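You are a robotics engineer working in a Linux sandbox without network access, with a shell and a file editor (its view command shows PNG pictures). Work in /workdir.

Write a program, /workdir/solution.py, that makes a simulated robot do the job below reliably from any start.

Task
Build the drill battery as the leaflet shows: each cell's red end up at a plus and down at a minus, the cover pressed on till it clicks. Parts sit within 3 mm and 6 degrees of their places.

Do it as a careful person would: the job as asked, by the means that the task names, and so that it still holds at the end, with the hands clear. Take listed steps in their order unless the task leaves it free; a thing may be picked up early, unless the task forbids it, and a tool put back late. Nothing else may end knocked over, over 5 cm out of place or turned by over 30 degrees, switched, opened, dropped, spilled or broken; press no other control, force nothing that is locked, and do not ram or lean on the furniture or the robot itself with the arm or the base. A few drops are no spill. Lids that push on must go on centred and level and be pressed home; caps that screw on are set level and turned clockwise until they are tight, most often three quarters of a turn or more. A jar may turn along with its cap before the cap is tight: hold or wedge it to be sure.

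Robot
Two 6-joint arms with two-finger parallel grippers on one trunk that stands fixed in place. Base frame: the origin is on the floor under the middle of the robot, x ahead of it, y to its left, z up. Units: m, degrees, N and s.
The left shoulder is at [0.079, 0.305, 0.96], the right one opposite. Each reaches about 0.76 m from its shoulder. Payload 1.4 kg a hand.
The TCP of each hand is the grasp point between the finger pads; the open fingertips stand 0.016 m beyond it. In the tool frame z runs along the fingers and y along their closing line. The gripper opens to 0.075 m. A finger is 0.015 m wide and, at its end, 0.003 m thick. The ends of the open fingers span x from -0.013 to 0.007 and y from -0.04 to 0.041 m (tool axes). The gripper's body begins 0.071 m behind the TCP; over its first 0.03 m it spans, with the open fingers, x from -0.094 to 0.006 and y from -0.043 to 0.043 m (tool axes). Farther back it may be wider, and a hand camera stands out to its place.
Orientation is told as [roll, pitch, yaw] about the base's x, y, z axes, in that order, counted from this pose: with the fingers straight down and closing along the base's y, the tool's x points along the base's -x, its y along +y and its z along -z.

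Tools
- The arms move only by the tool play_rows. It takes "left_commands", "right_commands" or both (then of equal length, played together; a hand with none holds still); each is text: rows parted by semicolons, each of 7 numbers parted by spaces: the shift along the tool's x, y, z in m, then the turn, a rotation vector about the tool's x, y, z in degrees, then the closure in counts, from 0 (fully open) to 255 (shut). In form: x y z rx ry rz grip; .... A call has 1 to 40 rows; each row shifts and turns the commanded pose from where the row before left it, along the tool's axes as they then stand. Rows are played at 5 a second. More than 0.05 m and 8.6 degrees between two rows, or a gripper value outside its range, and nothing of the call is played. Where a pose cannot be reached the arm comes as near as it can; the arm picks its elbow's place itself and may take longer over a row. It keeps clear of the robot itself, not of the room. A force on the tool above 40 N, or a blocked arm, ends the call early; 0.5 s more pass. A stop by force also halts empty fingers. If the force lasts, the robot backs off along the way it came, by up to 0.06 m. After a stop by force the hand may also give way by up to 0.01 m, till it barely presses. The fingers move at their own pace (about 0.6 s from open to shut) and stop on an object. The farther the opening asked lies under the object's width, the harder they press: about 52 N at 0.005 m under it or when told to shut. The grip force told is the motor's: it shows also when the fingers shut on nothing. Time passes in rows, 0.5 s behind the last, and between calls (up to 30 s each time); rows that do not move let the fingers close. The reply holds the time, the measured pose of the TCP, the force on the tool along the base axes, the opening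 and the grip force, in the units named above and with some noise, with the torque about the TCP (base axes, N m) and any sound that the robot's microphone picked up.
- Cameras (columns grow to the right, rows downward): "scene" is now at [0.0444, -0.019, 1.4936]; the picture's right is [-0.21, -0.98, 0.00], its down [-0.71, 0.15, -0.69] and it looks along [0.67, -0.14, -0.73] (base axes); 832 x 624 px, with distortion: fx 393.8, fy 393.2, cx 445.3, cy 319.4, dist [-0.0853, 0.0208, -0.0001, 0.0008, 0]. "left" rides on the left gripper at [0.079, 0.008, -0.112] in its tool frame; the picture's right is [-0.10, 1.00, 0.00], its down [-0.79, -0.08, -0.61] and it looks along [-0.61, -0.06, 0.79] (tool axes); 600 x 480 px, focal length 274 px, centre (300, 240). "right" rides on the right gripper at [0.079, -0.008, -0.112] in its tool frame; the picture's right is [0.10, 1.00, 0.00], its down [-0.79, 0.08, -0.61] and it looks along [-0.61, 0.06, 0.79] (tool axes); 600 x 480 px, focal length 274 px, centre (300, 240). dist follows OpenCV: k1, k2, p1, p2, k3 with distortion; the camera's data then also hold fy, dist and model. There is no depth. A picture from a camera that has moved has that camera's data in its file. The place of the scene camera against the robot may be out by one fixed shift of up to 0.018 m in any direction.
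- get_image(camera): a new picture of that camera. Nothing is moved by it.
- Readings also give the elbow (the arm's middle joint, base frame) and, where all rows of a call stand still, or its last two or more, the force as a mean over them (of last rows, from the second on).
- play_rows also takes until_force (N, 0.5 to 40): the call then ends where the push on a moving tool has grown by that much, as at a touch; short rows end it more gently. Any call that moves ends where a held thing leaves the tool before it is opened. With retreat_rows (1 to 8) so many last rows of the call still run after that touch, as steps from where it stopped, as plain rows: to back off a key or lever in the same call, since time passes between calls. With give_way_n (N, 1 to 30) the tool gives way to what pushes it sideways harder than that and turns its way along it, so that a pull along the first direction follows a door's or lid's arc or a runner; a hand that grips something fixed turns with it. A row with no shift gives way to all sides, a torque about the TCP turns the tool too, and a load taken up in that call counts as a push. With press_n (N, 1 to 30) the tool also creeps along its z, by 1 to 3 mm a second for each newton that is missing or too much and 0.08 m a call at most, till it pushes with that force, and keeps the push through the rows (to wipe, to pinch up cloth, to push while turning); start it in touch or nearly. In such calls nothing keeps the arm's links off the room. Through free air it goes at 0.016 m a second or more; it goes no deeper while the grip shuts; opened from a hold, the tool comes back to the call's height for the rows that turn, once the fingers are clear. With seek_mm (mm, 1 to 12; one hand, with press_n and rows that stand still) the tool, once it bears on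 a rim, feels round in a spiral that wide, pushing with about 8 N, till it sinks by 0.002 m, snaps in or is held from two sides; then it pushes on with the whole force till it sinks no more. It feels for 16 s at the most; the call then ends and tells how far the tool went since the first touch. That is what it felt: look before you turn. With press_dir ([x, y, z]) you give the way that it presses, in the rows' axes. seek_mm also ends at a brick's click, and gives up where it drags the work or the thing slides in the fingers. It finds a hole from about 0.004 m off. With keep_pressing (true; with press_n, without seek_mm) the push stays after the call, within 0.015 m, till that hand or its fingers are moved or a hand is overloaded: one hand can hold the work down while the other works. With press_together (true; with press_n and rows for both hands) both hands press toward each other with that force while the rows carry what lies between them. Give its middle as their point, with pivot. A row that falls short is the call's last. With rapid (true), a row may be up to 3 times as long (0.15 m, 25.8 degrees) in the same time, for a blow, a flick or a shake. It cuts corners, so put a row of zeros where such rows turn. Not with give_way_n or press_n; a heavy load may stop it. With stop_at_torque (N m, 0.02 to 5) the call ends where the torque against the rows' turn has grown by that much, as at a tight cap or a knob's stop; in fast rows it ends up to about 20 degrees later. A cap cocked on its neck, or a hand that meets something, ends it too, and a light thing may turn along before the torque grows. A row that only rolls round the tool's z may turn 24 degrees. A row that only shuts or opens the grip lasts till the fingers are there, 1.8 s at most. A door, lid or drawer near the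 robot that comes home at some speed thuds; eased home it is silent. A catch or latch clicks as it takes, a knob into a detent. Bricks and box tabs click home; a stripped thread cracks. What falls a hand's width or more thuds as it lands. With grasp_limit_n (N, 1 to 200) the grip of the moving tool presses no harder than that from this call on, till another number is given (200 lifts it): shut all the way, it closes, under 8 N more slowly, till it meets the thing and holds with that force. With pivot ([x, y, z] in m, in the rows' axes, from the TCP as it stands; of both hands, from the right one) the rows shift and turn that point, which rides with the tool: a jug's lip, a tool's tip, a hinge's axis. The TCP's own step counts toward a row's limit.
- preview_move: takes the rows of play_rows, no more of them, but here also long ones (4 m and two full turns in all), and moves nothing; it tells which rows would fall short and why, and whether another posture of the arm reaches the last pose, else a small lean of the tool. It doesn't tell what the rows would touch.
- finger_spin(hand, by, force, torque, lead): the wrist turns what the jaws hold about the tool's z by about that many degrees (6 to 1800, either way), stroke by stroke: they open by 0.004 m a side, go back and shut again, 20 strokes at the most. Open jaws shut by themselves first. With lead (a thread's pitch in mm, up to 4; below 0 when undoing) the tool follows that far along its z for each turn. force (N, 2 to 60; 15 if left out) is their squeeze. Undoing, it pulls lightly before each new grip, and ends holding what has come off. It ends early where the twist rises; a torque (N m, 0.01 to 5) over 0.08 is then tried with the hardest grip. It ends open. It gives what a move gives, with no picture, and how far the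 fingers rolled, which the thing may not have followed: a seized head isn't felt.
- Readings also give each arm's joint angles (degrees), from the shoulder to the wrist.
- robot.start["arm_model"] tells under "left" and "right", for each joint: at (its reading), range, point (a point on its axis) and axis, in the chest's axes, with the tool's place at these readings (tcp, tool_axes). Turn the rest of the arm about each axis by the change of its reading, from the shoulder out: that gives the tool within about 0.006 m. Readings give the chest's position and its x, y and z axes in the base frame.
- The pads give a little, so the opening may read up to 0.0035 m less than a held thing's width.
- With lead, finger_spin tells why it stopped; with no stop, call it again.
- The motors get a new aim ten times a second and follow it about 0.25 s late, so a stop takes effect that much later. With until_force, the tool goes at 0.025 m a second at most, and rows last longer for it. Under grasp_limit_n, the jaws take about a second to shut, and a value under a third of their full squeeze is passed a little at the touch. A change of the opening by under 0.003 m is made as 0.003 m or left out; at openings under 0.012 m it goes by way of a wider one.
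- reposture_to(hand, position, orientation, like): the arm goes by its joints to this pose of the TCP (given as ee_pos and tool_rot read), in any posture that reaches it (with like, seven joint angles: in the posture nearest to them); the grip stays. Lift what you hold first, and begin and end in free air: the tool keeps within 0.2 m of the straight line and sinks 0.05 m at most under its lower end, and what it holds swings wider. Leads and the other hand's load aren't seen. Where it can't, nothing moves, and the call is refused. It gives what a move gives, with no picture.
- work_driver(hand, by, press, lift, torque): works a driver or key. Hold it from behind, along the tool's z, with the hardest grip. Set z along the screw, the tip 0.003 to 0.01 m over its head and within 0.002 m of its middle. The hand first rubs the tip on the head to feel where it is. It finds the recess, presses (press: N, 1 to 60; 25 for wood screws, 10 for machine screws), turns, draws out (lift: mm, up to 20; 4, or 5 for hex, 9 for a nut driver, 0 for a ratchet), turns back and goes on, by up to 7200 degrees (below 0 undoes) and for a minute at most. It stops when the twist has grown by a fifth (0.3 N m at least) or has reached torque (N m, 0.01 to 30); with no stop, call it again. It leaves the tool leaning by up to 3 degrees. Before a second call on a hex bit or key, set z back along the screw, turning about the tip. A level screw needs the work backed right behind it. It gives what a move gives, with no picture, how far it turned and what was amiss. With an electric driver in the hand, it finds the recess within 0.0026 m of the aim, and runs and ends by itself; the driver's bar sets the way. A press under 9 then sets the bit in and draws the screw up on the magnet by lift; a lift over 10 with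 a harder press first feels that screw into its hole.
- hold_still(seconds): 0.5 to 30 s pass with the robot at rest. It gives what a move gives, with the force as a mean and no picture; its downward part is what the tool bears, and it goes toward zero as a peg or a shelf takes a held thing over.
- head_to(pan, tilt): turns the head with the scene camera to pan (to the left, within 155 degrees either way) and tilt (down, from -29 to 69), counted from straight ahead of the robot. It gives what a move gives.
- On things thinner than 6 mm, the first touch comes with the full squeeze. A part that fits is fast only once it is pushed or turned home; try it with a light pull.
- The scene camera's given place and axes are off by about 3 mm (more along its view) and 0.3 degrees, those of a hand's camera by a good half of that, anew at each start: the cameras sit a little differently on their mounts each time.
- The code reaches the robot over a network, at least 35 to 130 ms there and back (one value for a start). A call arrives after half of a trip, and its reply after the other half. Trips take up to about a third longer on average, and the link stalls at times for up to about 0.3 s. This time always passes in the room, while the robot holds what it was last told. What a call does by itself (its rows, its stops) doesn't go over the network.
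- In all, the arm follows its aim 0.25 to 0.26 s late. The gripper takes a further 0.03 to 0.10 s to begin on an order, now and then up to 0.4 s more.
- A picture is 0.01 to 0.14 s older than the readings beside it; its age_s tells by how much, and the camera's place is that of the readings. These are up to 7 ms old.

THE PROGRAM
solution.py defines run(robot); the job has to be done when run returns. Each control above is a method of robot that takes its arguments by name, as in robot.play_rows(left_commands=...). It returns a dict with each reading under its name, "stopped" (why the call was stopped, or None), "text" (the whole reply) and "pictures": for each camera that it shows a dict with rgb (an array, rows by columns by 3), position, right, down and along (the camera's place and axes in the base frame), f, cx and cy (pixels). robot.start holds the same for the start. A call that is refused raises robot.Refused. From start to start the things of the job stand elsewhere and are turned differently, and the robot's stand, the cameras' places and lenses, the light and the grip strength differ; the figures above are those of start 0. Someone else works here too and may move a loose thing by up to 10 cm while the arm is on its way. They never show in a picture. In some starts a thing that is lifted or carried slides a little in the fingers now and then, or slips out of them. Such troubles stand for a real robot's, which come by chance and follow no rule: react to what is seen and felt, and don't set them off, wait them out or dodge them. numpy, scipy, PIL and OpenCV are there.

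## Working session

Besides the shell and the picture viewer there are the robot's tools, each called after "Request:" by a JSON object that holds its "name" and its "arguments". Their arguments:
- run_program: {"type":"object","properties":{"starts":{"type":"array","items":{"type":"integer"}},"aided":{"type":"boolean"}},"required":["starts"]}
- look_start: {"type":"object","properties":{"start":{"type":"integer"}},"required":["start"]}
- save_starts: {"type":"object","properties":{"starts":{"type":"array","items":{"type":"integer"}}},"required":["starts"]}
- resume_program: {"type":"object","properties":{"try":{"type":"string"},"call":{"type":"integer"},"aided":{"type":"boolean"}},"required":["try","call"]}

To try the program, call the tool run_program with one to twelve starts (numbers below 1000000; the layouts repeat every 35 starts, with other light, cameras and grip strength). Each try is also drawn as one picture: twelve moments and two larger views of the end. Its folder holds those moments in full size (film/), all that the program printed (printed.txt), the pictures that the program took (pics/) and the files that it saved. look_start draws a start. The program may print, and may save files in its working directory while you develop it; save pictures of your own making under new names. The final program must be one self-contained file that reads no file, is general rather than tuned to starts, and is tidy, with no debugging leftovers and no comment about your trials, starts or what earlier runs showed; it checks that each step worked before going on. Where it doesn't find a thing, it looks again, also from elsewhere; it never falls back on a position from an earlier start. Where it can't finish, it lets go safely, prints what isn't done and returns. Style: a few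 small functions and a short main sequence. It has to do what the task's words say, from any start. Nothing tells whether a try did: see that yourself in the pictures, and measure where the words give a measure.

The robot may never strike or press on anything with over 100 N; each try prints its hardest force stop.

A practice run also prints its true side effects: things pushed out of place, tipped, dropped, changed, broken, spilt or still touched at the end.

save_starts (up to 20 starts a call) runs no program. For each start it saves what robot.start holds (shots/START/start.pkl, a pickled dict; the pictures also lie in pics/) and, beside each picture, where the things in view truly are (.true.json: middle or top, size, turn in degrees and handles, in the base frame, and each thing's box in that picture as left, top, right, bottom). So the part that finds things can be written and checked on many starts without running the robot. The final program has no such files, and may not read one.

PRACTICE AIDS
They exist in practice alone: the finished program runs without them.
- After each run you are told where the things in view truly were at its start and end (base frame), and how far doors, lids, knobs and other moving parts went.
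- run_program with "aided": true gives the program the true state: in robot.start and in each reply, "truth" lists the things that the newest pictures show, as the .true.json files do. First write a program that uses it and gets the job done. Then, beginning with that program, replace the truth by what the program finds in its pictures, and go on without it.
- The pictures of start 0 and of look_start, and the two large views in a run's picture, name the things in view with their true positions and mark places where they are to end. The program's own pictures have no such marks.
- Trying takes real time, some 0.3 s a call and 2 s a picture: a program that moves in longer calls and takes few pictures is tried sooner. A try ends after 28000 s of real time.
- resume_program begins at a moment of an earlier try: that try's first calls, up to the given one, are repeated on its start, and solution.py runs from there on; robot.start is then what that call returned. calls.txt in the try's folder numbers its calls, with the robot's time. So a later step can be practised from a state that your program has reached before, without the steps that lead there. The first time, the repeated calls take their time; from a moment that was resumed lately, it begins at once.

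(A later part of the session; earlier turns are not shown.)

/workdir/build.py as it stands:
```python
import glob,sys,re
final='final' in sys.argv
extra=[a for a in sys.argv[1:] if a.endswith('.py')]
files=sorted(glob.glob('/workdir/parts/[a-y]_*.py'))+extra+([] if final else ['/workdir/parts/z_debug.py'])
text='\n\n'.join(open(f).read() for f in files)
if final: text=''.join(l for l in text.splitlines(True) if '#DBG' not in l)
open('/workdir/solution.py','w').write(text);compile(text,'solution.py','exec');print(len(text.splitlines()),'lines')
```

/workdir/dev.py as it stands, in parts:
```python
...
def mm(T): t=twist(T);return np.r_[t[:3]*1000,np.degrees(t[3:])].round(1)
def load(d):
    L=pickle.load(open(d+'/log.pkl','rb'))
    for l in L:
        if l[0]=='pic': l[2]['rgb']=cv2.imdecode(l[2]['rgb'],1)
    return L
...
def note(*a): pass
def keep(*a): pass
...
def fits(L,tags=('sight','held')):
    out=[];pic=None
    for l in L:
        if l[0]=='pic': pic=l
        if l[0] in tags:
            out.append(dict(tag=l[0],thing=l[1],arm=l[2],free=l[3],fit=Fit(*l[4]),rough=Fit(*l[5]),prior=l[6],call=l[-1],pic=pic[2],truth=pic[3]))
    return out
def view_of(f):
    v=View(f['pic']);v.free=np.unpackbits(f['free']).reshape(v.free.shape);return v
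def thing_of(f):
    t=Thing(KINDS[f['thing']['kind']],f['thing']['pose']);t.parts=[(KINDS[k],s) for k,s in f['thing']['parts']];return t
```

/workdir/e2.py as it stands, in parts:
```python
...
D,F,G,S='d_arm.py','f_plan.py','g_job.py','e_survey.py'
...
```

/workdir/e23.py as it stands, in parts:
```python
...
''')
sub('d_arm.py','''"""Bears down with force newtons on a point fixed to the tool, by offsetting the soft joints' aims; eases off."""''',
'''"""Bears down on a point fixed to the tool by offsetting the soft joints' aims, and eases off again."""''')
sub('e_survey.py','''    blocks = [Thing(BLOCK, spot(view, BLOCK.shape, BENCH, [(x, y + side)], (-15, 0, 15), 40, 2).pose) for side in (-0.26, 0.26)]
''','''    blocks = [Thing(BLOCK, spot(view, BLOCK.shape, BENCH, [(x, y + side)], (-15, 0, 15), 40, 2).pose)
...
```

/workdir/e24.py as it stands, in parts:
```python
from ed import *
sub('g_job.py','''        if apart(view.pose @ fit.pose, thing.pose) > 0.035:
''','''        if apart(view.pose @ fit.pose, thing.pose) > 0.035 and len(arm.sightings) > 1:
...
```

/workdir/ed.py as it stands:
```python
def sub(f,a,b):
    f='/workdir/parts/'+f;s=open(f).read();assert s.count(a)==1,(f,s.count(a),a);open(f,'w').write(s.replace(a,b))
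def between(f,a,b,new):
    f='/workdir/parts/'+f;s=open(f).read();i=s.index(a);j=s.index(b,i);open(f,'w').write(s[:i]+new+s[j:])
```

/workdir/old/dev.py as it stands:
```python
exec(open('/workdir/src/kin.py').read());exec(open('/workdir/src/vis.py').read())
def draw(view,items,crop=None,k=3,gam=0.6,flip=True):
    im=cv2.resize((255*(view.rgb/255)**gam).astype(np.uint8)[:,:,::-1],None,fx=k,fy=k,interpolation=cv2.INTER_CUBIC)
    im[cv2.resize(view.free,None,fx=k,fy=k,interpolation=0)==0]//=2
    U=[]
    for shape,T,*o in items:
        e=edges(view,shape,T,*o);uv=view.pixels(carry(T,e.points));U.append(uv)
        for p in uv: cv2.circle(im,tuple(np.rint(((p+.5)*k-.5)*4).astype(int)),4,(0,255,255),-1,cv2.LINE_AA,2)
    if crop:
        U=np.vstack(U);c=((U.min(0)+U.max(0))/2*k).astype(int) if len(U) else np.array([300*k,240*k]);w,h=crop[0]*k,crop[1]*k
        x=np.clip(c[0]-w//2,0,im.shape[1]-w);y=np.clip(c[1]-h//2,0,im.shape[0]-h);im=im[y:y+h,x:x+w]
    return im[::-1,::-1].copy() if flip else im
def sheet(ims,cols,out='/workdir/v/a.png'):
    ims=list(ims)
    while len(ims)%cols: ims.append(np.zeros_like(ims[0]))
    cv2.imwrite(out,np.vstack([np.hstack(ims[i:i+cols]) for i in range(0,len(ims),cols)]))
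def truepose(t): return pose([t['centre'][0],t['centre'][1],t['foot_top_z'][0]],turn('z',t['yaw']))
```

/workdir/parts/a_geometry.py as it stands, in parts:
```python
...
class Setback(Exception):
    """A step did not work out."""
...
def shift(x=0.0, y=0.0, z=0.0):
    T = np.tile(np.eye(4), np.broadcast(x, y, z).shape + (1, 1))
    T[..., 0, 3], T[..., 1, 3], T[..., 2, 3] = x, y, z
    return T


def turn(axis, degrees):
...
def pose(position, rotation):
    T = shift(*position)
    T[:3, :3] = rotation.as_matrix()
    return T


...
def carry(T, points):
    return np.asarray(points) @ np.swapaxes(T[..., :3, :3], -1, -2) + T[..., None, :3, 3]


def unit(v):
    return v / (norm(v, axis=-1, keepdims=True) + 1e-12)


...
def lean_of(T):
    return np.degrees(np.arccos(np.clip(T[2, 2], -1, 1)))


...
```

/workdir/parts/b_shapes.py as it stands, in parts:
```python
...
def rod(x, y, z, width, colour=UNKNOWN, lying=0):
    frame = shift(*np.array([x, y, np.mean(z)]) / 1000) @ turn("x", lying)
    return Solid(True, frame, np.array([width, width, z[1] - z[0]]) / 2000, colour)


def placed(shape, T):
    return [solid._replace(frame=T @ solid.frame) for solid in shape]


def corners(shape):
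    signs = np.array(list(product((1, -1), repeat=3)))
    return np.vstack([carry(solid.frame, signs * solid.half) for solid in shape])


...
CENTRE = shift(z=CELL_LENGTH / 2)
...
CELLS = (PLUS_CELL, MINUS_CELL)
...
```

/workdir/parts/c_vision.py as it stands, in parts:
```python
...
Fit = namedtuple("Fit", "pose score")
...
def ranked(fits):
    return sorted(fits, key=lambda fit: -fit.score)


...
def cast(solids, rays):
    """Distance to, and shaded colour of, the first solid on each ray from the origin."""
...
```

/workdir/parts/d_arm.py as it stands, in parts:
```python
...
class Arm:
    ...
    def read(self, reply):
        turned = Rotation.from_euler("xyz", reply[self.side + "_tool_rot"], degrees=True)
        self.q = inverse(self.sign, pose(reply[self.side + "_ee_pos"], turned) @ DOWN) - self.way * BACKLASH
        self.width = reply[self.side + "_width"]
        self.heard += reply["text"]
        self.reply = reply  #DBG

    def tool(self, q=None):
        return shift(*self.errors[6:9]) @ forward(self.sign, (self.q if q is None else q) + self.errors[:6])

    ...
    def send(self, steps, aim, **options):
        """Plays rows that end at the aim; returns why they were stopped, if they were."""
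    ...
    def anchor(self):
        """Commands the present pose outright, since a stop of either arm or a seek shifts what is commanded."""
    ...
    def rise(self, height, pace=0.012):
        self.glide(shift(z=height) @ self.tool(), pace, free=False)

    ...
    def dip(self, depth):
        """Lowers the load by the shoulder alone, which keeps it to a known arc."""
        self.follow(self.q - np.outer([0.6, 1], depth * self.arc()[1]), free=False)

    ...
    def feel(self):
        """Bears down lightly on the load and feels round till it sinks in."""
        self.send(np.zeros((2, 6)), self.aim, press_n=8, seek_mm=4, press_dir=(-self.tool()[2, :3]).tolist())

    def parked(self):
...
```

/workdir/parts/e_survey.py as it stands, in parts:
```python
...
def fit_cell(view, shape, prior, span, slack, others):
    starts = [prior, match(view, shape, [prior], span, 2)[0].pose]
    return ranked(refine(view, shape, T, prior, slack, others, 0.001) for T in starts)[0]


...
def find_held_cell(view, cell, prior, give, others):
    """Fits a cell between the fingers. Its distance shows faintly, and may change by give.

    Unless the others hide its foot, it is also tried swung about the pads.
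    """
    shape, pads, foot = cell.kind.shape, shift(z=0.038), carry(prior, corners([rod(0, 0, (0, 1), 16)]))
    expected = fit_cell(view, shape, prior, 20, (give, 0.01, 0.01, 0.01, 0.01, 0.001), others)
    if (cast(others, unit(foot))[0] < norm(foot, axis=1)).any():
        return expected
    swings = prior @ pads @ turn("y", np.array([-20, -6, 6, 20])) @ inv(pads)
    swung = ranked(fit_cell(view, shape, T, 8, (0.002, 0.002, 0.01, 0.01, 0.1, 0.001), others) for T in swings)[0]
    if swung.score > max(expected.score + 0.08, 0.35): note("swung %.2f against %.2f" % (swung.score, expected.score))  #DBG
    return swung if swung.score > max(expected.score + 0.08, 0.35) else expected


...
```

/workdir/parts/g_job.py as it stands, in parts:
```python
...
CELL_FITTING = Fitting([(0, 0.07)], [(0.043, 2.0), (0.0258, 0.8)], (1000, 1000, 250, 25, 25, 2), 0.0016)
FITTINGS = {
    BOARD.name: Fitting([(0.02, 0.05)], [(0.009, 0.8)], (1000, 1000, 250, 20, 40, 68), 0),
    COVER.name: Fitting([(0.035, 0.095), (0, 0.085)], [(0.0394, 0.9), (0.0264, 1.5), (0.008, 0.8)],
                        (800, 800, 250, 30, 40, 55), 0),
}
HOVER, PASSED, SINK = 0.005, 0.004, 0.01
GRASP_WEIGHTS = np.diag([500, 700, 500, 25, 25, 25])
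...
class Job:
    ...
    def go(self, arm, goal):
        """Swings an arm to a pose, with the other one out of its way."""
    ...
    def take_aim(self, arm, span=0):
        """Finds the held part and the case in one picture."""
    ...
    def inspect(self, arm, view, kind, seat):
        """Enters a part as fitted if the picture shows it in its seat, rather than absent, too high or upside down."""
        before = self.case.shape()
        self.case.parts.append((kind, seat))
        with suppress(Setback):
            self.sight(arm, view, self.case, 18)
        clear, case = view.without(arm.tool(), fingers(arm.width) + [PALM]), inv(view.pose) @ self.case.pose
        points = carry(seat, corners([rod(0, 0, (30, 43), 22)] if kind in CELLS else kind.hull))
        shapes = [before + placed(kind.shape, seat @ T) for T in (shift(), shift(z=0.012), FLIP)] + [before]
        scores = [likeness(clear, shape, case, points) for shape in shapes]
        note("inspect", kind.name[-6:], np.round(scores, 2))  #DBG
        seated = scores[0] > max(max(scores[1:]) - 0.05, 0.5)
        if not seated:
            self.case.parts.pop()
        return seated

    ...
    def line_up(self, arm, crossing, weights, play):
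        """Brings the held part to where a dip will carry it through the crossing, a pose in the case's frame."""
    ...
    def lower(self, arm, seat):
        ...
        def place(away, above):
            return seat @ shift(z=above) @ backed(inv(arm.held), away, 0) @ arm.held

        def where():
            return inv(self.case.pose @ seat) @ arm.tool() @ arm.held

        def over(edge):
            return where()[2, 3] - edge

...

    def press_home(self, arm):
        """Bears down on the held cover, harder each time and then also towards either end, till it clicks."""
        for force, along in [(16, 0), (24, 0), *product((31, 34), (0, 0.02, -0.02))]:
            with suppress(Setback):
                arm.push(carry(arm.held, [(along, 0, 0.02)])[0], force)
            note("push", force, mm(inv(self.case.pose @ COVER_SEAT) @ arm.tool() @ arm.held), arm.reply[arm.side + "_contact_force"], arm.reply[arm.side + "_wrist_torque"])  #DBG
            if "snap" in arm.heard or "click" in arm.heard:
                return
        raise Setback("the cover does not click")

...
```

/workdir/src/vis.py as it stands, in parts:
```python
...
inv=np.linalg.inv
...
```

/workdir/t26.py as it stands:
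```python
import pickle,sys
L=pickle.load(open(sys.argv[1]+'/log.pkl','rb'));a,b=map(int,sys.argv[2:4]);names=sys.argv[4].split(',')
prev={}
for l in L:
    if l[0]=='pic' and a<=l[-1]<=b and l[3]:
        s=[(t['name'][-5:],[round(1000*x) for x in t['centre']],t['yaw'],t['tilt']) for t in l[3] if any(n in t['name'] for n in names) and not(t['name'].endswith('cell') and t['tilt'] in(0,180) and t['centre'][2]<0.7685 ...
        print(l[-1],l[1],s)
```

```bash
cd /workdir && cat > t67.py <<'EOF'
from dev import *
def variant(kind):
    def f(view, cell, prior, give, others):
        shape, pads, foot = cell.kind.shape, shift(z=0.038), carry(prior, corners([rod(0, 0, (0, 1), 16)]))
        expected = fit_cell(view, shape, prior, 20, (give, 0.01, 0.01, 0.01, 0.01, 0.001), others)
        if (cast(others, unit(foot))[0] < norm(foot, axis=1)).any(): return expected,0
        if kind==0:
            swings = prior @ pads @ turn("y", np.array([-20, -6, 6, 20])) @ inv(pads)
            swung = ranked(fit_cell(view, shape, T, 8, (0.002, 0.002, 0.01, 0.01, 0.1, 0.001), others) for T in swings)[0]
        else:
            swings = prior @ pads @ turn("y", np.array([-20, -6, 6, 20]))
            swung = ranked(fit_cell(view, placed(shape,inv(pads)), T, 8, (give if kind==1 else min(give,.002), 0.002, 0.01, 0.01, 0.1, 0.001), others) for T in swings)[0]
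            swung = Fit(swung.pose@inv(pads),swung.score)
        ok=swung.score > max(expected.score + 0.08, 0.35)
        return (swung,1) if ok else (expected,0)
    return f
def episodes(d):
    L=load(d);F=fits(L);eps=[];cur=None
    for k,f in enumerate(F):
        if f['tag']=='sight' and f['thing']['kind'].startswith('cell'): cur=None
        if f['tag']=='held' and f['thing']['kind'].startswith('cell'):
            if cur is None: cur=[];eps.append(cur)
            g=F[k+1] if k+1<len(F) and F[k+1]['call']==f['call'] and F[k+1]['thing']['kind']=='case' else None
            cur.append((f,g))
    return eps
def error(f,g,T):
    case=[t for t in f['truth'] or [] if t['name']=='battery case']
    if not case or g['fit'].score<0.3: return None
    C=shift(*case[0]['centre'][:2],0.743)@turn('z',case[0]['yaw']);est=C@inv(g['fit'].pose)@T
    p=(est@CENTRE)[:3,3];cells=[t for t in f['truth'] if t['name']=='battery cell']
    if not cells: return None
    t=min(cells,key=lambda t:norm(t['centre']-p))
    if norm(t['centre']-p)>0.014: return None
    e=(p-t['centre'])@est[:3,:3]*1000
    return np.r_[e,lean_of(est),min(t['tilt'],180-t['tilt'])]
if __name__=='__main__':
  part=int(sys.argv[1]);R=[]
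  for d in sorted(glob.glob('runs/02[3-79]_*'))[part::2]:
    sw=[int(l[1:].split()[0]) for l in open(d+'/notes.txt') if 'swung' in l]
    if not sw: continue
    for ep in episodes(d):
        if not any(f['call'] in sw for f,g in ep) or not any(g for f,g in ep): continue
        print(d,[f['call'] for f,g in ep],ep[0][0]['thing']['kind'][-4:])
        for v in (0,1):
            T=ep[0][0]['prior'];out=[]
            for n,(f,g) in enumerate(ep):
                others=placed(thing_of(g).shape(),g['prior']) if g else []
                fit,s=variant(v)(view_of(f),thing_of(f),T,0.0004 if n else 0.01,others);T=fit.pose
                e=error(f,g,T) if g else None
                out.append('%s%.2f%s'%('S'*s,fit.score,'' if e is None else '(%.0f %.0f|%.0f/%.0f)'%tuple(e[[0,2,3,4]])))
            print('   ',v,' '.join(out[:7]),flush=True)
EOF
(OMP_NUM_THREADS=1 python t67.py 0 > v/p1.txt 2>&1 &) ; OMP_NUM_THREADS=1 python t67.py 1 > v/p2.txt 2>&1; sleep 30; cat v/p1.txt v/p2.txt | cut -c1-190
```

```text
runs/023_start19 [331, 333, 335, 340, 348, 356, 377, 379, 383, 388, 396, 404, 425] down
    0 0.67 0.57(-0 -0|1/2) 0.55(-1 -0|1/2) 0.45(1 -2|4/2) 0.47(1 -2|4/4) 0.43(0 -1|3/3) 0.63(-1 0|1/2)
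    1 0.67 0.57(-0 -0|1/2) 0.55(-1 -0|1/2) 0.45(1 -2|4/2) 0.47(1 -2|4/4) 0.43(0 -1|3/3) 0.63(-1 0|1/2)
runs/025_start40 [171, 173, 175, 192, 194, 211] down
    0 0.53 S0.52(2 -4|1/2) 0.50(3 -4|1/2) S0.50(2 -6|3/4) 0.61(2 -5|1/3) 0.56
    1 0.53 S0.47(-0 1|2/2) 0.47(0 1|2/2) S0.51(-1 1|4/4) 0.58(-1 1|3/3) 0.59
runs/025_start40 [270, 272, 274, 276, 293] down
    0 0.51 0.52(-1 1|2/2) 0.51(-2 2|0/1) 0.50(-2 1|1/2) S0.44
    1 0.51 0.52(-1 1|2/2) 0.51(-2 2|0/1) 0.50(-2 1|1/2) S0.44
runs/026_start84 [41, 43, 53, 55, 57, 60, 63] down
    0 0.46 S0.56 0.61(-1 0|5/6) 0.57(-0 -0|0/1) 0.55(-0 -0|2/2) 0.46(-1 -0|2/1) 0.51(-1 -0|1/1)
    1 0.46 0.47 0.45(-3 2|10/6) 0.48(-2 1|6/1) 0.44(-2 1|6/2) 0.38(-3 1|4/1) 0.43(-2 1|6/1)
runs/027_start74 [213, 215, 217, 220, 223, 227] d up
    0 0.52 S0.57(-0 0|3/3) 0.55(-1 -0|1/3) 0.54(-0 1|1/3) 0.58(-1 0|1/3) 0.62(-1 0|1/3)
    1 0.52 0.48(-3 2|1/3) 0.46(-4 2|1/3) 0.46(-3 3|2/3) 0.52(-3 2|1/3) 0.58(-3 1|1/3)
runs/023_start18 [373, 375, 377, 385, 397, 399, 403, 411, 419, 435] d up
    0 0.62 0.54(-0 1|0/1) 0.52(-1 1|2/3) 0.51(-1 1|0/1) S0.67(-0 0|4/4) 0.61(-1 1|1/1) 0.61(0 0|4/4)
    1 0.62 0.54(-0 1|0/1) 0.52(-1 1|2/3) 0.51(-1 1|0/1) S0.68(-0 0|4/4) 0.61(-1 1|1/1) 0.62(-0 0|4/4)
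runs/023_start18 [449, 451, 453, 464, 466, 477] d up
    0 0.70 0.74(-1 0|1/1) 0.70(-0 1|1/1) 0.63(-1 0|1/1) 0.60(-2 0|1/2) S0.70
    1 0.70 0.74(-1 0|1/1) 0.70(-0 1|1/1) 0.63(-1 0|1/1) 0.60(-2 0|1/2) S0.70
runs/023_start18 [492, 494, 496, 507, 509, 520] d up
    0 0.47 0.57(-3 2|1/1) 0.51(-2 1|1/1) S0.50(-2 0|12/12) 0.45(-2 1|1/1) S0.52
    1 0.47 0.57(-3 2|1/1) 0.51(-2 1|1/1) S0.50(-3 0|12/12) 0.44(-3 1|1/1) S0.58
runs/023_start18 [581, 583, 585, 596, 598, 602, 613] d up
    0 0.47 0.55(-2 1|1/1) 0.50(-2 1|0/1) S0.50(-2 1|6/5) 0.44(-2 1|1/2) 0.41(-2 0|1/2) 0.45
    1 0.47 0.55(-2 1|1/1) 0.50(-2 1|0/1) S0.50(-1 0|6/5) 0.44(-1 0|1/2) 0.40(-1 0|1/2) 0.46
runs/023_start6 [160, 162] down
    0 0.48 S0.58(3 -3|6/4)
    1 0.48 S0.51(-2 1|3/4)
runs/024_start42 [117, 119, 121, 124, 127, 138, 140, 142, 145, 147] d up
    0 0.71 0.69 0.63 0.65 0.62 S0.73 0.66
    1 0.71 0.69 0.63 0.65 0.62 S0.73 0.66
runs/027_start78 [167, 169, 171, 174, 177] d up
    0 0.67 S0.72(-1 1|2/3) 0.71(-1 2|1/2) 0.71(-1 1|0/1) 0.72(-1 2|1/2)
    1 0.67 S0.72(-1 1|3/3) 0.71(-1 2|1/2) 0.70(-1 1|1/1) 0.72(-1 2|1/2)
runs/029_start79 [250, 252, 254, 256, 259, 262, 264] down
    0 0.47 S0.59(-1 0|2/1) 0.40(-1 1|1/0) 0.41(-1 0|0/1) 0.30(-1 0|1/1) 0.29(-1 0|1/1) 0.29(-1 1|1/2)
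    1 0.47 0.51(-3 2|1/1) 0.37(-4 3|1/0) 0.38(-3 2|1/1) 0.27(-4 2|1/1) 0.28(-3 3|1/1) 0.27(-3 3|1/2)
runs/029_start81 [96, 98, 100, 104, 108] down
    0 0.52 S0.54(3 -4|3/1) 0.47(3 -3|0/2) 0.47(2 -4|1/2) 0.47(3 -3|0/2)
    1 0.52 0.44(-2 -0|0/1) 0.40(-1 0|2/2) 0.41(-2 0|3/2) 0.42(-1 1|3/2)
runs/029_start81 [214, 216, 218, 221, 224, 232, 240, 261, 263, 266, 269] down
    0 0.59 0.48 S0.46 0.52 0.48 0.49 0.48
    1 0.59 0.48 0.37 0.44 0.41 0.42 0.41
```

```bash
cd /workdir && cat > chk.py <<'EOF'
import pickle,sys,numpy as np
for d in sys.argv[1:]:
    L=pickle.load(open(d+'/log.pkl','rb'));P={};last={}
    for l in L:
        if l[0]!='pic' or not l[3]: continue
        c=[t for t in l[3] if t['name']=='battery case']
        if not c: continue
        c=c[0];a=np.radians(c['yaw'])
        for t in l[3]:
            v=np.array(t['centre'])-c['centre'];x=v[0]*np.cos(a)+v[1]*np.sin(a);y=-v[0]*np.sin(a)+v[1]*np.cos(a)
            if t['name']=='battery cell' and abs(x)<.062 and abs(y)<.025 and abs(t['centre'][2]-.7685)<.002:
                P[(int(round(x/.025)),1 if y>0 else -1)]=t['tilt']
            if t['name'] in('link board','battery cover'): last[t['name']]=(round(x*1000),round(y*1000),t['centre'][2],round((t['yaw']-c['yaw']+180)%360-180),t['tilt'])
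    bad=[(k,s,P.get((k,s))) for s in(1,-1) for k in range(-2,3) if (k,s) not in P or abs(P[k,s]-(0 if (k%2==0)==(s<0) else 180))>5]
    print(d,'cells ok' if not bad else bad,list(last.values()))
EOF
python chk.py runs/029_* runs/027_*; python t26.py runs/029_start81 146 480 cell | grep -v "^[0-9]* scene" | awk '{k=$0; sub(/^[0-9]* [a-z]* /,"",k); gsub(/\(.block[^)]*\),? ?/,"",k); print $1,$2,k}' | cut -c1-200 | awk 'NR%3==0' | head -60
```

```text
runs/029_start120 cells ok [(1, 1, 0.815, 0, 0), (0, 0, 0.796, 0, 0)]
runs/029_start79 cells ok [(0, -1, 0.815, 0, 0), (0, 0, 0.796, 0, 0)]
runs/029_start80 cells ok [(0, 1, 0.815, 0, 0), (0, 0, 0.796, 0, 0)]
runs/029_start81 cells ok [(-1, 0, 0.815, 0, 0), (0, 0, 0.796, 0, 0)]
runs/029_start82 cells ok [(1, 0, 0.815, 0, 0), (0, 0, 0.796, 0, 0)]
runs/029_start83 cells ok [(-1, 0, 0.815, 0, 0), (0, 0, 0.796, 1, 0)]
runs/029_start86 cells ok [(0, 0, 0.815, -1, 0), (0, 0, 0.796, 0, 0)]
runs/029_start87 cells ok [(0, 0, 0.815, 0, 0), (0, 0, 0.796, 0, 0)]
runs/029_start88 cells ok [(0, 0, 0.815, 0, 0), (0, 0, 0.796, 0, 0)]
runs/029_start89 cells ok [(0, 0, 0.815, -1, 0), (0, 0, 0.796, 0, 0)]
runs/027_start70 cells ok [(0, 0, 0.815, 0, 0), (0, 0, 0.796, 0, 0)]
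runs/027_start71 cells ok [(0, 0, 0.815, 0, 0), (0, 0, 0.796, 0, 0)]
runs/027_start72 cells ok [(-1, -1, 0.815, 0, 0), (0, 0, 0.796, 0, 0)]
runs/027_start73 cells ok [(0, 0, 0.815, 0, 0), (0, 0, 0.796, 0, 0)]
runs/027_start74 cells ok [(0, 0, 0.815, 0, 0), (0, 0, 0.796, -1, 0)]
runs/027_start76 cells ok [(0, 0, 0.815, 0, 0), (0, 0, 0.796, 0, 0)]
runs/027_start77 cells ok [(0, 0, 0.815, -1, 0), (0, 0, 0.796, -1, 0)]
runs/027_start78 cells ok [(0, -1, 0.815, 1, 0), (0, 0, 0.796, 0, 0)]
runs/027_start84 cells ok [(0, 0, 0.815, 0, 0), (0, 0, 0.796, 0, 0)]
runs/027_start85 cells ok [(-1, 1, 0.815, 0, 0), (0, 0, 0.796, 0, 0)]
163 right [(' cell', [507, -34, 784], -167.0, 92), ]
171 right [(' cell', [501, -19, 817], 148.0, 1), (' cell', [509, -33, 784], -167.0, 87), ]
191 right [(' cell', [496, -21, 817], 117.0, 2), (' cell', [516, -31, 784], -166.0, 90), ]
199 right [(' cell', [496, -19, 798], 119.0, 3), (' cell', [520, -31, 784], -175.0, 91), ]
208 right [(' cell', [522, -31, 784], 177.0, 90), ]
216 right [(' cell', [522, -31, 784], 177.0, 90), (' cell', [506, -43, 836], 168.0, 180), ]
224 right [(' cell', [524, -31, 784], -176.0, 90), (' cell', [511, -68, 769], 162.0, 1), (' cell', [504, -48, 807], 164.0, 176), ]
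261 right [(' cell', [525, -32, 784], -176.0, 90), (' cell', [503, -53, 848], 108.0, 178), ]
269 right [(' cell', [525, -32, 784], -176.0, 90), (' cell', [488, 2, 804], 108.0, 177), ]
290 right [(' cell', [525, -32, 784], -176.0, 90), (' cell', [499, 4, 783], 109.0, 111), ]
301 right [(' cell', [525, -32, 784], -176.0, 90), (' cell', [499, 4, 783], 109.0, 111), ]
309 left [(' cell', [525, -32, 784], -176.0, 90), (' cell', [499, 4, 783], 109.0, 111), ]
317 left [(' cell', [498, -46, 842], 15.0, 177), (' cell', [525, -32, 784], -176.0, 90), (' cell', [499, 4, 783], 109.0, 111), ]
335 left [(' cell', [505, -46, 816], 71.0, 179), (' cell', [525, -32, 784], -176.0, 90), (' cell', [499, 4, 783], 109.0, 111), ]
346 left [(' cell', [525, -32, 784], -174.0, 90), (' cell', [499, 4, 783], 109.0, 111), ]
376 right [(' cell', [525, -32, 784], -174.0, 90), (' cell', [499, 4, 783], 109.0, 111), ]
388 left [(' cell', [525, -32, 784], -174.0, 90), (' cell', [499, 4, 783], 109.0, 111), ]
394 left [(' cell', [525, -32, 784], -174.0, 90), (' cell', [499, 4, 783], 109.0, 111), ]
407 left [(' cell', [524, -32, 784], -174.0, 90), (' cell', [499, 94, 754], -60.0, 90), ]
415 left [(' cell', [492, -1, 836], -16.0, 179), (' cell', [524, -32, 784], -174.0, 90), (' cell', [499, 94, 754], -60.0, 90), ]
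423 left [(' cell', [493, 4, 798], -12.0, 179), (' cell', [524, -32, 784], -174.0, 90), (' cell', [499, 94, 754], -60.0, 90), ]
434 right [(' cell', [524, -32, 784], -174.0, 90), (' cell', [499, 94, 754], -60.0, 90), ]
454 right [(' cell', [524, -32, 784], -174.0, 90), (' cell', [499, 94, 754], -60.0, 90), ]
462 right [(' cell', [521, -34, 833], -174.0, 89), (' cell', [499, 94, 754], -60.0, 90), ]
472 right [(' cell', [615, -98, 754], 180.0, 90), (' cell', [499, 94, 754], -60.0, 90), ]
480 right [(' cell', [615, -98, 754], 180.0, 90), (' cell', [499, 94, 754], -60.0, 90), (' cell', [540, -87, 818], -20.0, 2), ]
```

```bash
cd /workdir && python - <<'EOF'
from ed import *
sub('d_arm.py','''        self.send(np.zeros((2, 6)), self.aim, press_n=8, seek_mm=4, press_dir=(-self.tool()[2, :3]).tolist())
''','''        if not self.send(np.zeros((2, 6)), self.aim, press_n=8, seek_mm=4, press_dir=(-self.tool()[2, :3]).tolist()):
            self.anchor()
''')
sub('e_survey.py','''    swings = prior @ pads @ turn("y", np.array([-20, -6, 6, 20])) @ inv(pads)
    swung = ranked(fit_cell(view, shape, T, 8, (0.002, 0.002, 0.01, 0.01, 0.1, 0.001), others) for T in swings)[0]
''','''    swung = ranked(fit_cell(view, placed(shape, inv(pads)), T, 8, (give, 0.002, 0.01, 0.01, 0.1, 0.001), others)
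                   for T in prior @ pads @ turn("y", np.array([-20, -6, 6, 20])))[0]
''')
sub('e_survey.py','''    return swung if swung.score > max(expected.score + 0.08, 0.35) else expected''','''    return Fit(swung.pose @ inv(pads), swung.score) if swung.score > max(expected.score + 0.08, 0.35) else expected''')
sub('g_job.py','max(max(scores[1:]) - 0.05, 0.5)','max(max(scores[1:]) - 0.05, 0.6)')
sub('g_job.py','HOVER, PASSED, SINK = 0.005, 0.004, 0.01','HOVER, PASSED, SINK = 0.005, 0.006, 0.01')
between('g_job.py','''        def over(edge):''','''    def press_home''','''        def past(edge):
            return where()[2, 3] < max(edge - PASSED, edge / 2)

        lookouts, edges, weights, nearer = FITTINGS.get(arm.load.kind.name, CELL_FITTING)
        for lookout, span in zip(lookouts, (24, 0)):
            self.go(arm, self.case.pose @ place(*lookout) @ inv(arm.held))
            self.take_aim(arm, span)
        for edge, play in edges:
            if not past(edge):
                self.line_up(arm, place(-nearer, edge), weights, play)
                keep("hover", edge, arm, seat, self.case.pose, -nearer, 0)  #DBG
                arm.dip(where()[2, 3] - edge + 0.002)
                arm.rise(edge - SINK - where()[2, 3], 0.004)
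                note("edge", edge, "OK" if past(edge) else "BLOCKED", mm(where()), arm.reply[arm.side + "_contact_force"])  #DBG
            if not past(edge) and norm(where()[:2, 3]) < 0.005:
                arm.feel()
                note("felt", mm(where()))  #DBG
            if not past(edge) or norm(where()[:2, 3]) > 0.012:
                note("STUCK", mm(where()))  #DBG
                raise Setback("the %s does not go in" % arm.load.kind.name)

''')
EOF
sed -n '/def lower/,/def stands/p' parts/g_job.py; cat ed.py
cat > t68.py <<'EOF'
from dev import *
for d in sorted(glob.glob('runs/02[3-79]_*')):
    L=pickle.load(open(d+'/log.pkl','rb'));T=open(d+'/notes.txt').read().split('\n')
    out={int(l[1:].split()[0]):l.split()[4] for l in T if 'edge 0.0394' in l}
    pic=None;fit={}
    for l in L:
        if l[0]=='pic': pic=l
        if l[0] in('held','sight'): fit[l[0]]=l
        if l[0]=='hover' and l[1]==0.0394 and pic[3]:
            t={x['name']:x for x in pic[3]}
            if not all(n in t for n in('battery case','link board','battery cover')): continue
            C=shift(*t['battery case']['centre'][:2],.743)@turn('z',t['battery case']['yaw'])
            est=inv(fit['sight'][4][0])@fit['held'][4][0];cam=inv(fit['sight'][4][0])[:3,3]
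            tru=carry(inv(C),[t['battery cover']['centre'],t['link board']['centre']])
            e=(carry(est,[(0,0,.03)])[0]-tru[0])*1000
            print(d[5:],l[-1],out.get(l[-1]+2),'cam',(cam*1000).round(),'est-true',e.round(1),'board',(tru[1,:2]*1000).round(1),t['link board']['tilt'],(t['link board']['yaw']-t['battery case']['yaw']+180)%360-180,'scores %.2f %.2f'%(fit['sight'][4][1],fit['held'][4][1]))
EOF
python t68.py
```

```text
    def lower(self, arm, seat):
        """Lowers the held part past one edge after another; where it catches, feels for the way in."""
        def place(away, above):
            return seat @ shift(z=above) @ backed(inv(arm.held), away, 0) @ arm.held

        def where():
            return inv(self.case.pose @ seat) @ arm.tool() @ arm.held

        def past(edge):
            return where()[2, 3] < max(edge - PASSED, edge / 2)

        lookouts, edges, weights, nearer = FITTINGS.get(arm.load.kind.name, CELL_FITTING)
        for lookout, span in zip(lookouts, (24, 0)):
            self.go(arm, self.case.pose @ place(*lookout) @ inv(arm.held))
            self.take_aim(arm, span)
        for edge, play in edges:
            if not past(edge):
                self.line_up(arm, place(-nearer, edge), weights, play)
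                keep("hover", edge, arm, seat, self.case.pose, -nearer, 0)  #DBG
                arm.dip(where()[2, 3] - edge + 0.002)
                arm.rise(edge - SINK - where()[2, 3], 0.004)
                note("edge", edge, "OK" if past(edge) else "BLOCKED", mm(where()), arm.reply[arm.side + "_contact_force"])  #DBG
            if not past(edge) and norm(where()[:2, 3]) < 0.005:
                arm.feel()
                note("felt", mm(where()))  #DBG
            if not past(edge) or norm(where()[:2, 3]) > 0.012:
                note("STUCK", mm(where()))  #DBG
                raise Setback("the %s does not go in" % arm.load.kind.name)

    def press_home(self, arm):
        """Bears down on the held cover, harder each time and then also towards either end, till it clicks."""
        for force, along in [(16, 0), (24, 0), *product((31, 34), (0, 0.02, -0.02))]:
            with suppress(Setback):
                arm.push(carry(arm.held, [(along, 0, 0.02)])[0], force)
            note("push", force, mm(inv(self.case.pose @ COVER_SEAT) @ arm.tool() @ arm.held), arm.reply[arm.side + "_contact_force"], arm.reply[arm.side + "_wrist_torque"])  #DBG
            if "snap" in arm.heard or "click" in arm.heard:
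                return
        raise Setback("the cover does not click")

    def stands(self, thing):
def sub(f,a,b):
    f='/workdir/parts/'+f;s=open(f).read();assert s.count(a)==1,(f,s.count(a),a);open(f,'w').write(s.replace(a,b))
def between(f,a,b,new):
    f='/workdir/parts/'+f;s=open(f).read();i=s.index(a);j=s.index(b,i);open(f,'w').write(s[:i]+new+s[j:])
023_start11 374 OK cam [-38. 131. 183.] est-true [-0.1  0.4 -0.6] board [0. 0.] 0 0.0 scores 0.51 0.78
023_start13 474 OK cam [-19. 135. 171.] est-true [-1.  -0.1 -0.8] board [ 0. -1.] 0 0.0 scores 0.40 0.76
023_start19 739 OK cam [-17. -89. 232.] est-true [ 0.4  0.7 -0.1] board [-1.3 -0.4] 0 0.0 scores 0.51 0.63
023_start6 516 OK cam [ -18. -130.  189.] est-true [-0.6  0.4 -0.3] board [ 0. -0.] 0 0.0 scores 0.42 0.78
025_start40 623 OK cam [-19. -89. 230.] est-true [ 0.4 -0.8 -0.4] board [ 0. -0.] 0 -1.0 scores 0.51 0.81
025_start44 505 OK cam [ -17. -134.  172.] est-true [-0.4  0.3  0. ] board [0.9 0.5] 0 0.0 scores 0.49 0.78
025_start50 588 BLOCKED cam [-30. -80. 240.] est-true [-1.8  0.1 -0.9] board [ 0.8 -0.5] 0 0.0 scores 0.60 0.75
025_start51 465 BLOCKED cam [ -17. -122.  191.] est-true [ 0.2  0.3 -0.1] board [-0.5  0.9] 0 0.0 scores 0.51 0.74
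025_start51 482 OK cam [ -18. -122.  194.] est-true [ 0.4  1.1 -0.2] board [0. 0.] 0 0.0 scores 0.50 0.73
026_start82 626 OK cam [-33.  73. 244.] est-true [ 0.2 -0.2 -0.8] board [-1.  0.] 0 0.0 scores 0.44 0.73
026_start85 545 BLOCKED cam [-15. -79. 240.] est-true [ 0.2 -0.  -0.9] board [0. 0.] 0 0.0 scores 0.45 0.62
026_start85 562 OK cam [-15. -79. 239.] est-true [-0.2  1.1  0.3] board [ 0.7 -0.7] 0 0.0 scores 0.44 0.62
026_start87 690 BLOCKED cam [ -32. -133.  171.] est-true [ 0.5  0.2 -0.6] board [-0.7  0.7] 0 1.0 scores 0.56 0.86
026_start88 392 OK cam [-20. 101. 222.] est-true [-0.1 -0.5 -0.4] board [-0.4  0.9] 0 -1.0 scores 0.54 0.77
027_start70 366 OK cam [-32. 121. 193.] est-true [ 0.3  0.9 -0.1] board [-1.  -0.1] 0 -1.0 scores 0.63 0.78
027_start71 319 OK cam [-33. 125. 194.] est-true [ 0.  -0.6  0. ] board [-0.3  1. ] 0 0.0 scores 0.49 0.76
027_start72 333 OK cam [-34. 123. 193.] est-true [ 0.2  0.7 -0. ] board [0. 0.] 0 -1.0 scores 0.59 0.81
027_start73 367 OK cam [-15. -69. 243.] est-true [-1.5  0.6 -0.7] board [ 0.7 -0.7] 0 0.0 scores 0.49 0.65
027_start74 377 OK cam [ -17. -109.  213.] est-true [-0.6  0.8  0.3] board [-0.9 -0.4] 0 0.0 scores 0.50 0.69
027_start76 340 OK cam [ -16. -129.  181.] est-true [ 0.2  0.2 -0.5] board [-0.  0.] 0 0.0 scores 0.50 0.81
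027_start77 370 OK cam [ -20. -121.  197.] est-true [-0.1  0.2  0.1] board [-0. -0.] 0 -1.0 scores 0.45 0.64
027_start78 428 OK cam [ -17. -124.  194.] est-true [-0.1 -0.7 -0.7] board [0. 0.] 0 0.0 scores 0.57 0.84
027_start84 345 OK cam [-17. -78. 246.] est-true [-0.   0.9 -1.2] board [0. 0.] 0 0.0 scores 0.43 0.82
027_start85 309 OK cam [-31. -79. 241.] est-true [1.1 0.9 0. ] board [-0.8  0.5] 0 1.0 scores 0.61 0.82
027_start85 349 BLOCKED cam [-31. -79. 242.] est-true [ 1.6 -0.7 -0. ] board [-0.8  0.6] 0 0.0 scores 0.61 0.79
027_start85 438 OK cam [-18. 104. 213.] est-true [ 0.2  0.3 -0.3] board [-0.6 -0.8] 0 0.0 scores 0.53 0.86
029_start120 323 OK cam [-30. -88. 233.] est-true [-0.4 -0.  -0.4] board [0.6 0.8] 0 0.0 scores 0.56 0.78
029_start79 346 OK cam [ -15. -135.  169.] est-true [-0.  -0.2  0.2] board [ 0.5 -0.9] 0 0.0 scores 0.44 0.70
029_start80 381 OK cam [ -30. -130.  184.] est-true [ 0.9 -0.3 -0.4] board [0. 0.] 0 0.0 scores 0.63 0.80
029_start81 732 OK cam [-34. 129. 184.] est-true [-0.1 -0.7 -0.3] board [-1.   0.3] 0 0.0 scores 0.48 0.78
029_start82 342 BLOCKED cam [-33. 118. 203.] est-true [-0.2  0.4 -0.8] board [0. 0.] 0 0.0 scores 0.52 0.78
029_start82 357 BLOCKED cam [-32. 120. 205.] est-true [-0.4 -0.  -0.4] board [ 1. -1.] 0 0.0 scores 0.53 0.78
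029_start83 327 OK cam [-19. 111. 203.] est-true [ 0.3  0.4 -0.7] board [0. 0.] 0 0.0 scores 0.60 0.77
029_start86 344 OK cam [ -18. -122.  195.] est-true [-0.1  0.2 -0.3] board [ 0. -0.] 0 0.0 scores 0.61 0.79
029_start87 364 OK cam [ -31. -132.  170.] est-true [ 0.1  0.5 -0.6] board [-0.  0.] 0 0.0 scores 0.55 0.86
029_start88 304 OK cam [-18. 101. 224.] est-true [-0.9  0.2 -0.8] board [0.9 0.5] 0 0.0 scores 0.54 0.78
029_start89 340 OK cam [-18. -90. 231.] est-true [0.3 0.3 0.4] board [-0.9  0.5] 0 -1.0 scores 0.42 0.63
```

```bash
cd /workdir && mkdir -p old/v24 && cp parts/*.py old/v24/ && cat > x_off.py <<'EOF'
_rng = np.random.default_rng(5)
_line_up = Job.line_up
def _off(self, arm, crossing, weights, play):
    size = 0.003 if arm.load.kind in CELLS else 0.0012
    a = _rng.uniform(0, 6.283)
    return _line_up(self, arm, crossing @ shift(size * np.cos(a), size * np.sin(a)), weights, play)
Job.line_up = _off
EOF
python build.py x_off.py
```

```text
1546 lines
```

Request:
{"name": "run_program", "arguments": {"starts": [105,106,107,109], "aided": true}}

```text
start 105: the program ran to its end; ended at 1228 s after 607 calls; force stops 0; side effects: none; picture: runs/030_start105/film.png
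truly, at the start (base frame, m): battery case middle [0.506, -0.1, 0.771], turned 85.0 degrees; battery cell middle [0.534, 0.181, 0.765], turned 86.0 degrees; battery cell middle [0.531, 0.126, 0.765], turned 86.0 degrees; battery cell middle [0.527, 0.071, 0.765], turned 86.0 degrees; battery cell middle [0.53, 0.261, 0.761], turned -23.0 degrees; battery cell middle [0.656, 0.057, 0.761], turned 54.0 degrees; battery cell middle [0.555, -0.353, 0.765], turned 99.0 degrees; battery cell middle [0.563, -0.407, 0.765], turned 99.0 degrees; battery cell middle [0.572, -0.461, 0.765], turned 99.0 degrees; battery cell middle [0.614, -0.344, 0.765], turned 99.0 degrees; battery cell middle [0.623, -0.398, 0.765], turned 99.0 degrees; link board middle [0.425, 0.192, 0.765], turned 65.0 degrees; battery cover middle [0.451, -0.348, 0.77], turned 85.0 degrees; punch box middle [0.33, -0.69, 0.748], turned -4.0 degrees; brown mailer left inner wall middle [0.348, -0.792, 0.741], turned to -0.0 degrees (shut 90.0, open 0.0); small grindstone middle [0.49, 0.625, 0.748], turned -90.0 degrees
truly, at the end (base frame, m): battery case middle [0.518, -0.102, 0.771], turned 86.0 degrees; battery cell middle [0.507, -0.076, 0.768], turned 23.0 degrees; battery cell middle [0.506, -0.102, 0.768], turned 27.0 degrees; battery cell middle [0.502, -0.151, 0.768], turned -171.0 degrees; battery cell middle [0.504, -0.126, 0.768], turned -160.0 degrees; battery cell middle [0.51, -0.051, 0.768], turned 164.0 degrees; link board middle [0.518, -0.103, 0.815], turned 86.0 degrees; battery cover middle [0.518, -0.102, 0.796], turned 86.0 degrees; punch box middle [0.33, -0.69, 0.748], turned -4.0 degrees; small grindstone middle [0.49, 0.625, 0.748], turned -90.0 degrees; brown mailer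 left inner wall middle [0.348, -0.792, 0.741], turned to -0.0 degrees (shut 90.0, open 0.0); hand crank middle [0.59, 0.561, 0.79], turned 90.0 degrees; brown mailer left wall top middle [0.348, -0.824, 0.741], turned to -0.0 degrees (shut 90.0, open 0.0)
truly, parts that move: brown mailer left inner wall turns from 90 (shut) to 0 (open) degrees: -0 at the start, -0 to -0 on the way, -0 at the end; brown mailer left wall top turns from 90 (shut) to 0 (open) degrees: -0 at the start, -0 to -0 on the way, -0 at the end; brown mailer left lid wing turns from 90 (shut) to 0 (open) degrees: 0 at the start, 0 to 0 on the way, 0 at the end

start 106: the program ran to its end; ended at 1299 s after 625 calls; force stops 0; side effects: none; picture: runs/030_start106/film.png
truly, at the start (base frame, m): battery case middle [0.46, -0.039, 0.771], turned -61.0 degrees; battery cell middle [0.475, 0.235, 0.765], turned 90.0 degrees; battery cell middle [0.475, 0.18, 0.765], turned 90.0 degrees; battery cell middle [0.475, 0.125, 0.765], turned 90.0 degrees; battery cell middle [0.501, 0.302, 0.761], turned -107.0 degrees; battery cell middle [0.682, 0.202, 0.761], turned 165.0 degrees; battery cell middle [0.491, -0.299, 0.765], turned 86.0 degrees; battery cell middle [0.487, -0.353, 0.765], turned 86.0 degrees; battery cell middle [0.483, -0.408, 0.765], turned 86.0 degrees; battery cell middle [0.551, -0.303, 0.765], turned 86.0 degrees; battery cell middle [0.618, -0.335, 0.761], turned 170.0 degrees; link board middle [0.364, 0.25, 0.765], turned 68.0 degrees; battery cover middle [0.375, -0.269, 0.77], turned 65.0 degrees; punch box middle [0.28, -0.64, 0.748], turned -4.0 degrees; brown mailer left inner wall middle [0.298, -0.742, 0.741], turned to -0.0 degrees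 (shut 90.0, open 0.0); cell block middle [0.505, 0.18, 0.748], turned -90.0 degrees
truly, at the end (base frame, m): battery case middle [0.474, -0.006, 0.771], turned 74.0 degrees; battery cell middle [0.469, 0.021, 0.768], turned 134.0 degrees; battery cell middle [0.448, -0.051, 0.768], turned 40.0 degrees; battery cell middle [0.476, 0.045, 0.768], turned -4.0 degrees; battery cell middle [0.455, -0.026, 0.768], turned 176.0 degrees; battery cell middle [0.461, -0.003, 0.768], turned 175.0 degrees; link board middle [0.474, -0.006, 0.815], turned 74.0 degrees; battery cover middle [0.474, -0.006, 0.796], turned 74.0 degrees; punch box middle [0.28, -0.64, 0.748], turned -4.0 degrees; brown mailer left inner wall middle [0.298, -0.742, 0.741], turned to -0.0 degrees (shut 90.0, open 0.0); small grindstone middle [0.44, 0.675, 0.748], turned -90.0 degrees; brown mailer left wall top middle [0.298, -0.774, 0.741], turned to -0.0 degrees (shut 90.0, open 0.0); cell block middle [0.517, -0.356, 0.748], turned -94.0 degrees; hand crank middle [0.54, 0.611, 0.79], turned 90.0 degrees; brown mailer left outer wall middle [0.298, -0.807, 0.741], turned to -0.0 degrees (shut 90.0, open 0.0); brown mailer left front ear middle [0.223, -0.82, 0.741], turned to -0.0 degrees (shut 90.0, open 0.0)
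truly, parts that move: brown mailer left inner wall turns from 90 (shut) to 0 (open) degrees: -0 at the start, -0 to -0 on the way, -0 at the end; brown mailer left wall top turns from 90 (shut) to 0 (open) degrees: -0 at the start, -0 to -0 on the way, -0 at the end; brown mailer left outer wall turns from 90 (shut) to 0 (open) degrees: -0 at the start, -0 to -0 on the way, -0 at the end; brown mailer left front ear turns from 90 (shut) to 0 (open) degrees: -0 at the start, -0 to -0 on the way, -0 at the end

start 107: the program ran to its end; ended at 1158 s after 577 calls; force stops 0; side effects: none; picture: runs/030_start107/film.png
truly, at the start (base frame, m): battery case middle [0.536, 0.049, 0.771], turned -137.0 degrees; battery cell middle [0.421, 0.313, 0.761], turned 40.0 degrees; battery cell middle [0.482, 0.23, 0.765], turned 92.0 degrees; battery cell middle [0.484, 0.175, 0.765], turned 92.0 degrees; battery cell middle [0.613, 0.296, 0.761], turned -95.0 degrees; battery cell middle [0.6, 0.205, 0.761], turned 1.0 degrees; battery cell middle [0.475, -0.205, 0.765], turned 90.0 degrees; battery cell middle [0.423, -0.265, 0.761], turned -76.0 degrees; battery cell middle [0.475, -0.315, 0.765], turned 90.0 degrees; battery cell middle [0.535, -0.205, 0.765], turned 90.0 degrees; battery cell middle [0.665, -0.292, 0.761], turned 38.0 degrees; link board middle [0.373, 0.088, 0.765], turned 99.0 degrees; battery cover middle [0.373, -0.137, 0.77], turned 120.0 degrees; punch box middle [0.28, -0.59, 0.748], turned -4.0 degrees; brown mailer left inner wall middle [0.298, -0.692, 0.741], turned to -0.0 degrees (shut 90.0, open 0.0); brown mailer left wall top middle [0.298, -0.724, 0.741], turned to -0.0 degrees (shut 90.0, open 0.0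)
truly, at the end (base frame, m): battery case middle [0.471, -0.048, 0.771], turned 101.0 degrees; battery cell middle [0.453, -0.027, 0.768], turned -37.0 degrees; battery cell middle [0.458, -0.051, 0.768], turned 8.0 degrees; battery cell middle [0.448, -0.002, 0.768], turned 7.0 degrees; battery cell middle [0.473, 0.004, 0.768], turned -45.0 degrees; battery cell middle [0.483, -0.046, 0.768], turned -8.0 degrees; battery cell middle [0.478, -0.021, 0.768], turned 72.0 degrees; battery cell middle [0.463, -0.076, 0.768], turned -6.0 degrees; battery cell middle [0.468, -0.1, 0.768], turned 47.0 degrees; battery cell middle [0.488, -0.071, 0.768], turned 51.0 degrees; battery cell middle [0.493, -0.095, 0.768], turned 95.0 degrees; link board middle [0.47, -0.049, 0.815], turned 102.0 degrees; battery cover middle [0.471, -0.048, 0.796], turned 101.0 degrees; punch box middle [0.28, -0.59, 0.748], turned -4.0 degrees; brown mailer left inner wall middle [0.298, -0.692, 0.741], turned to -0.0 degrees (shut 90.0, open 0.0); brown mailer left wall top middle [0.298, -0.724, 0.741], turned to -0.0 degrees (shut 90.0, open 0.0)
truly, parts that move: brown mailer left inner wall turns from 90 (shut) to 0 (open) degrees: -0 at the start, -0 to -0 on the way, -0 at the end; brown mailer left wall top turns from 90 (shut) to 0 (open) degrees: -0 at the start, -0 to -0 on the way, -0 at the end; brown mailer left front ear turns from 90 (shut) to 0 (open) degrees: -0 at the start, -0 to -0 on the way, -0 at the end; brown mailer left outer wall turns from 90 (shut) to 0 (open) degrees: -0 at the start, -0 to -0 on the way, -0 at the end

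start 109: the program ran to its end; ended at 852 s after 413 calls; force stops 0; side effects: none; picture: runs/030_start109/film.png
truly, at the start (base frame, m): battery case middle [0.431, -0.091, 0.771], turned -26.0 degrees; battery cell middle [0.449, 0.267, 0.761], turned 51.0 degrees; battery cell middle [0.467, 0.15, 0.765], turned 93.0 degrees; battery cell middle [0.47, 0.095, 0.765], turned 93.0 degrees; battery cell middle [0.626, 0.243, 0.761], turned 130.0 degrees; battery cell middle [0.676, 0.195, 0.761], turned 67.0 degrees; battery cell middle [0.499, -0.339, 0.765], turned 85.0 degrees; battery cell middle [0.494, -0.393, 0.765], turned 85.0 degrees; battery cell middle [0.489, -0.448, 0.765], turned 85.0 degrees; battery cell middle [0.559, -0.344, 0.765], turned 85.0 degrees; battery cell middle [0.554, -0.399, 0.765], turned 85.0 degrees; link board middle [0.354, 0.186, 0.765], turned 109.0 degrees; battery cover middle [0.374, -0.28, 0.77], turned -96.0 degrees; cell block middle [0.524, -0.396, 0.748], turned -95.0 degrees; hand crank middle [0.54, 0.561, 0.79], turned 90.0 degrees; small grindstone middle [0.44, 0.625, 0.748], turned -90.0 degrees
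truly, at the end (base frame, m): battery case middle [0.428, -0.093, 0.771], turned -29.0 degrees; battery cell middle [0.39, -0.058, 0.767], turned 121.0 degrees; battery cell middle [0.413, -0.07, 0.768], turned 72.0 degrees; battery cell middle [0.434, -0.081, 0.769], turned 73.0 degrees; battery cell middle [0.477, -0.106, 0.77], turned 42.0 degrees; battery cell middle [0.455, -0.094, 0.769], turned 54.0 degrees; link board middle [0.426, -0.093, 0.815], turned -29.0 degrees; battery cover middle [0.427, -0.093, 0.796], turned -29.0 degrees; punch box middle [0.28, -0.69, 0.748], turned -4.0 degrees; small grindstone middle [0.44, 0.625, 0.748], turned -90.0 degrees; hand crank middle [0.54, 0.561, 0.79], turned 90.0 degrees; brown mailer left inner wall middle [0.298, -0.792, 0.741], turned to -0.0 degrees (shut 90.0, open 0.0); cell block middle [0.523, -0.396, 0.748], turned -95.0 degrees; tool rest middle [0.54, 0.642, 0.786], turned -90.0 degrees; brown mailer left wall top middle [0.298, -0.824, 0.741], turned to -0.0 degrees (shut 90.0, open 0.0); spacer pillar middle [0.54, 0.695, 0.79], turned -90.0 degrees
truly, parts that move: brown mailer left inner wall turns from 90 (shut) to 0 (open) degrees: -0 at the start, -0 to -0 on the way, -0 at the end; brown mailer left wall top turns from 90 (shut) to 0 (open) degrees: -0 at the start, -0 to -0 on the way, -0 at the end
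```

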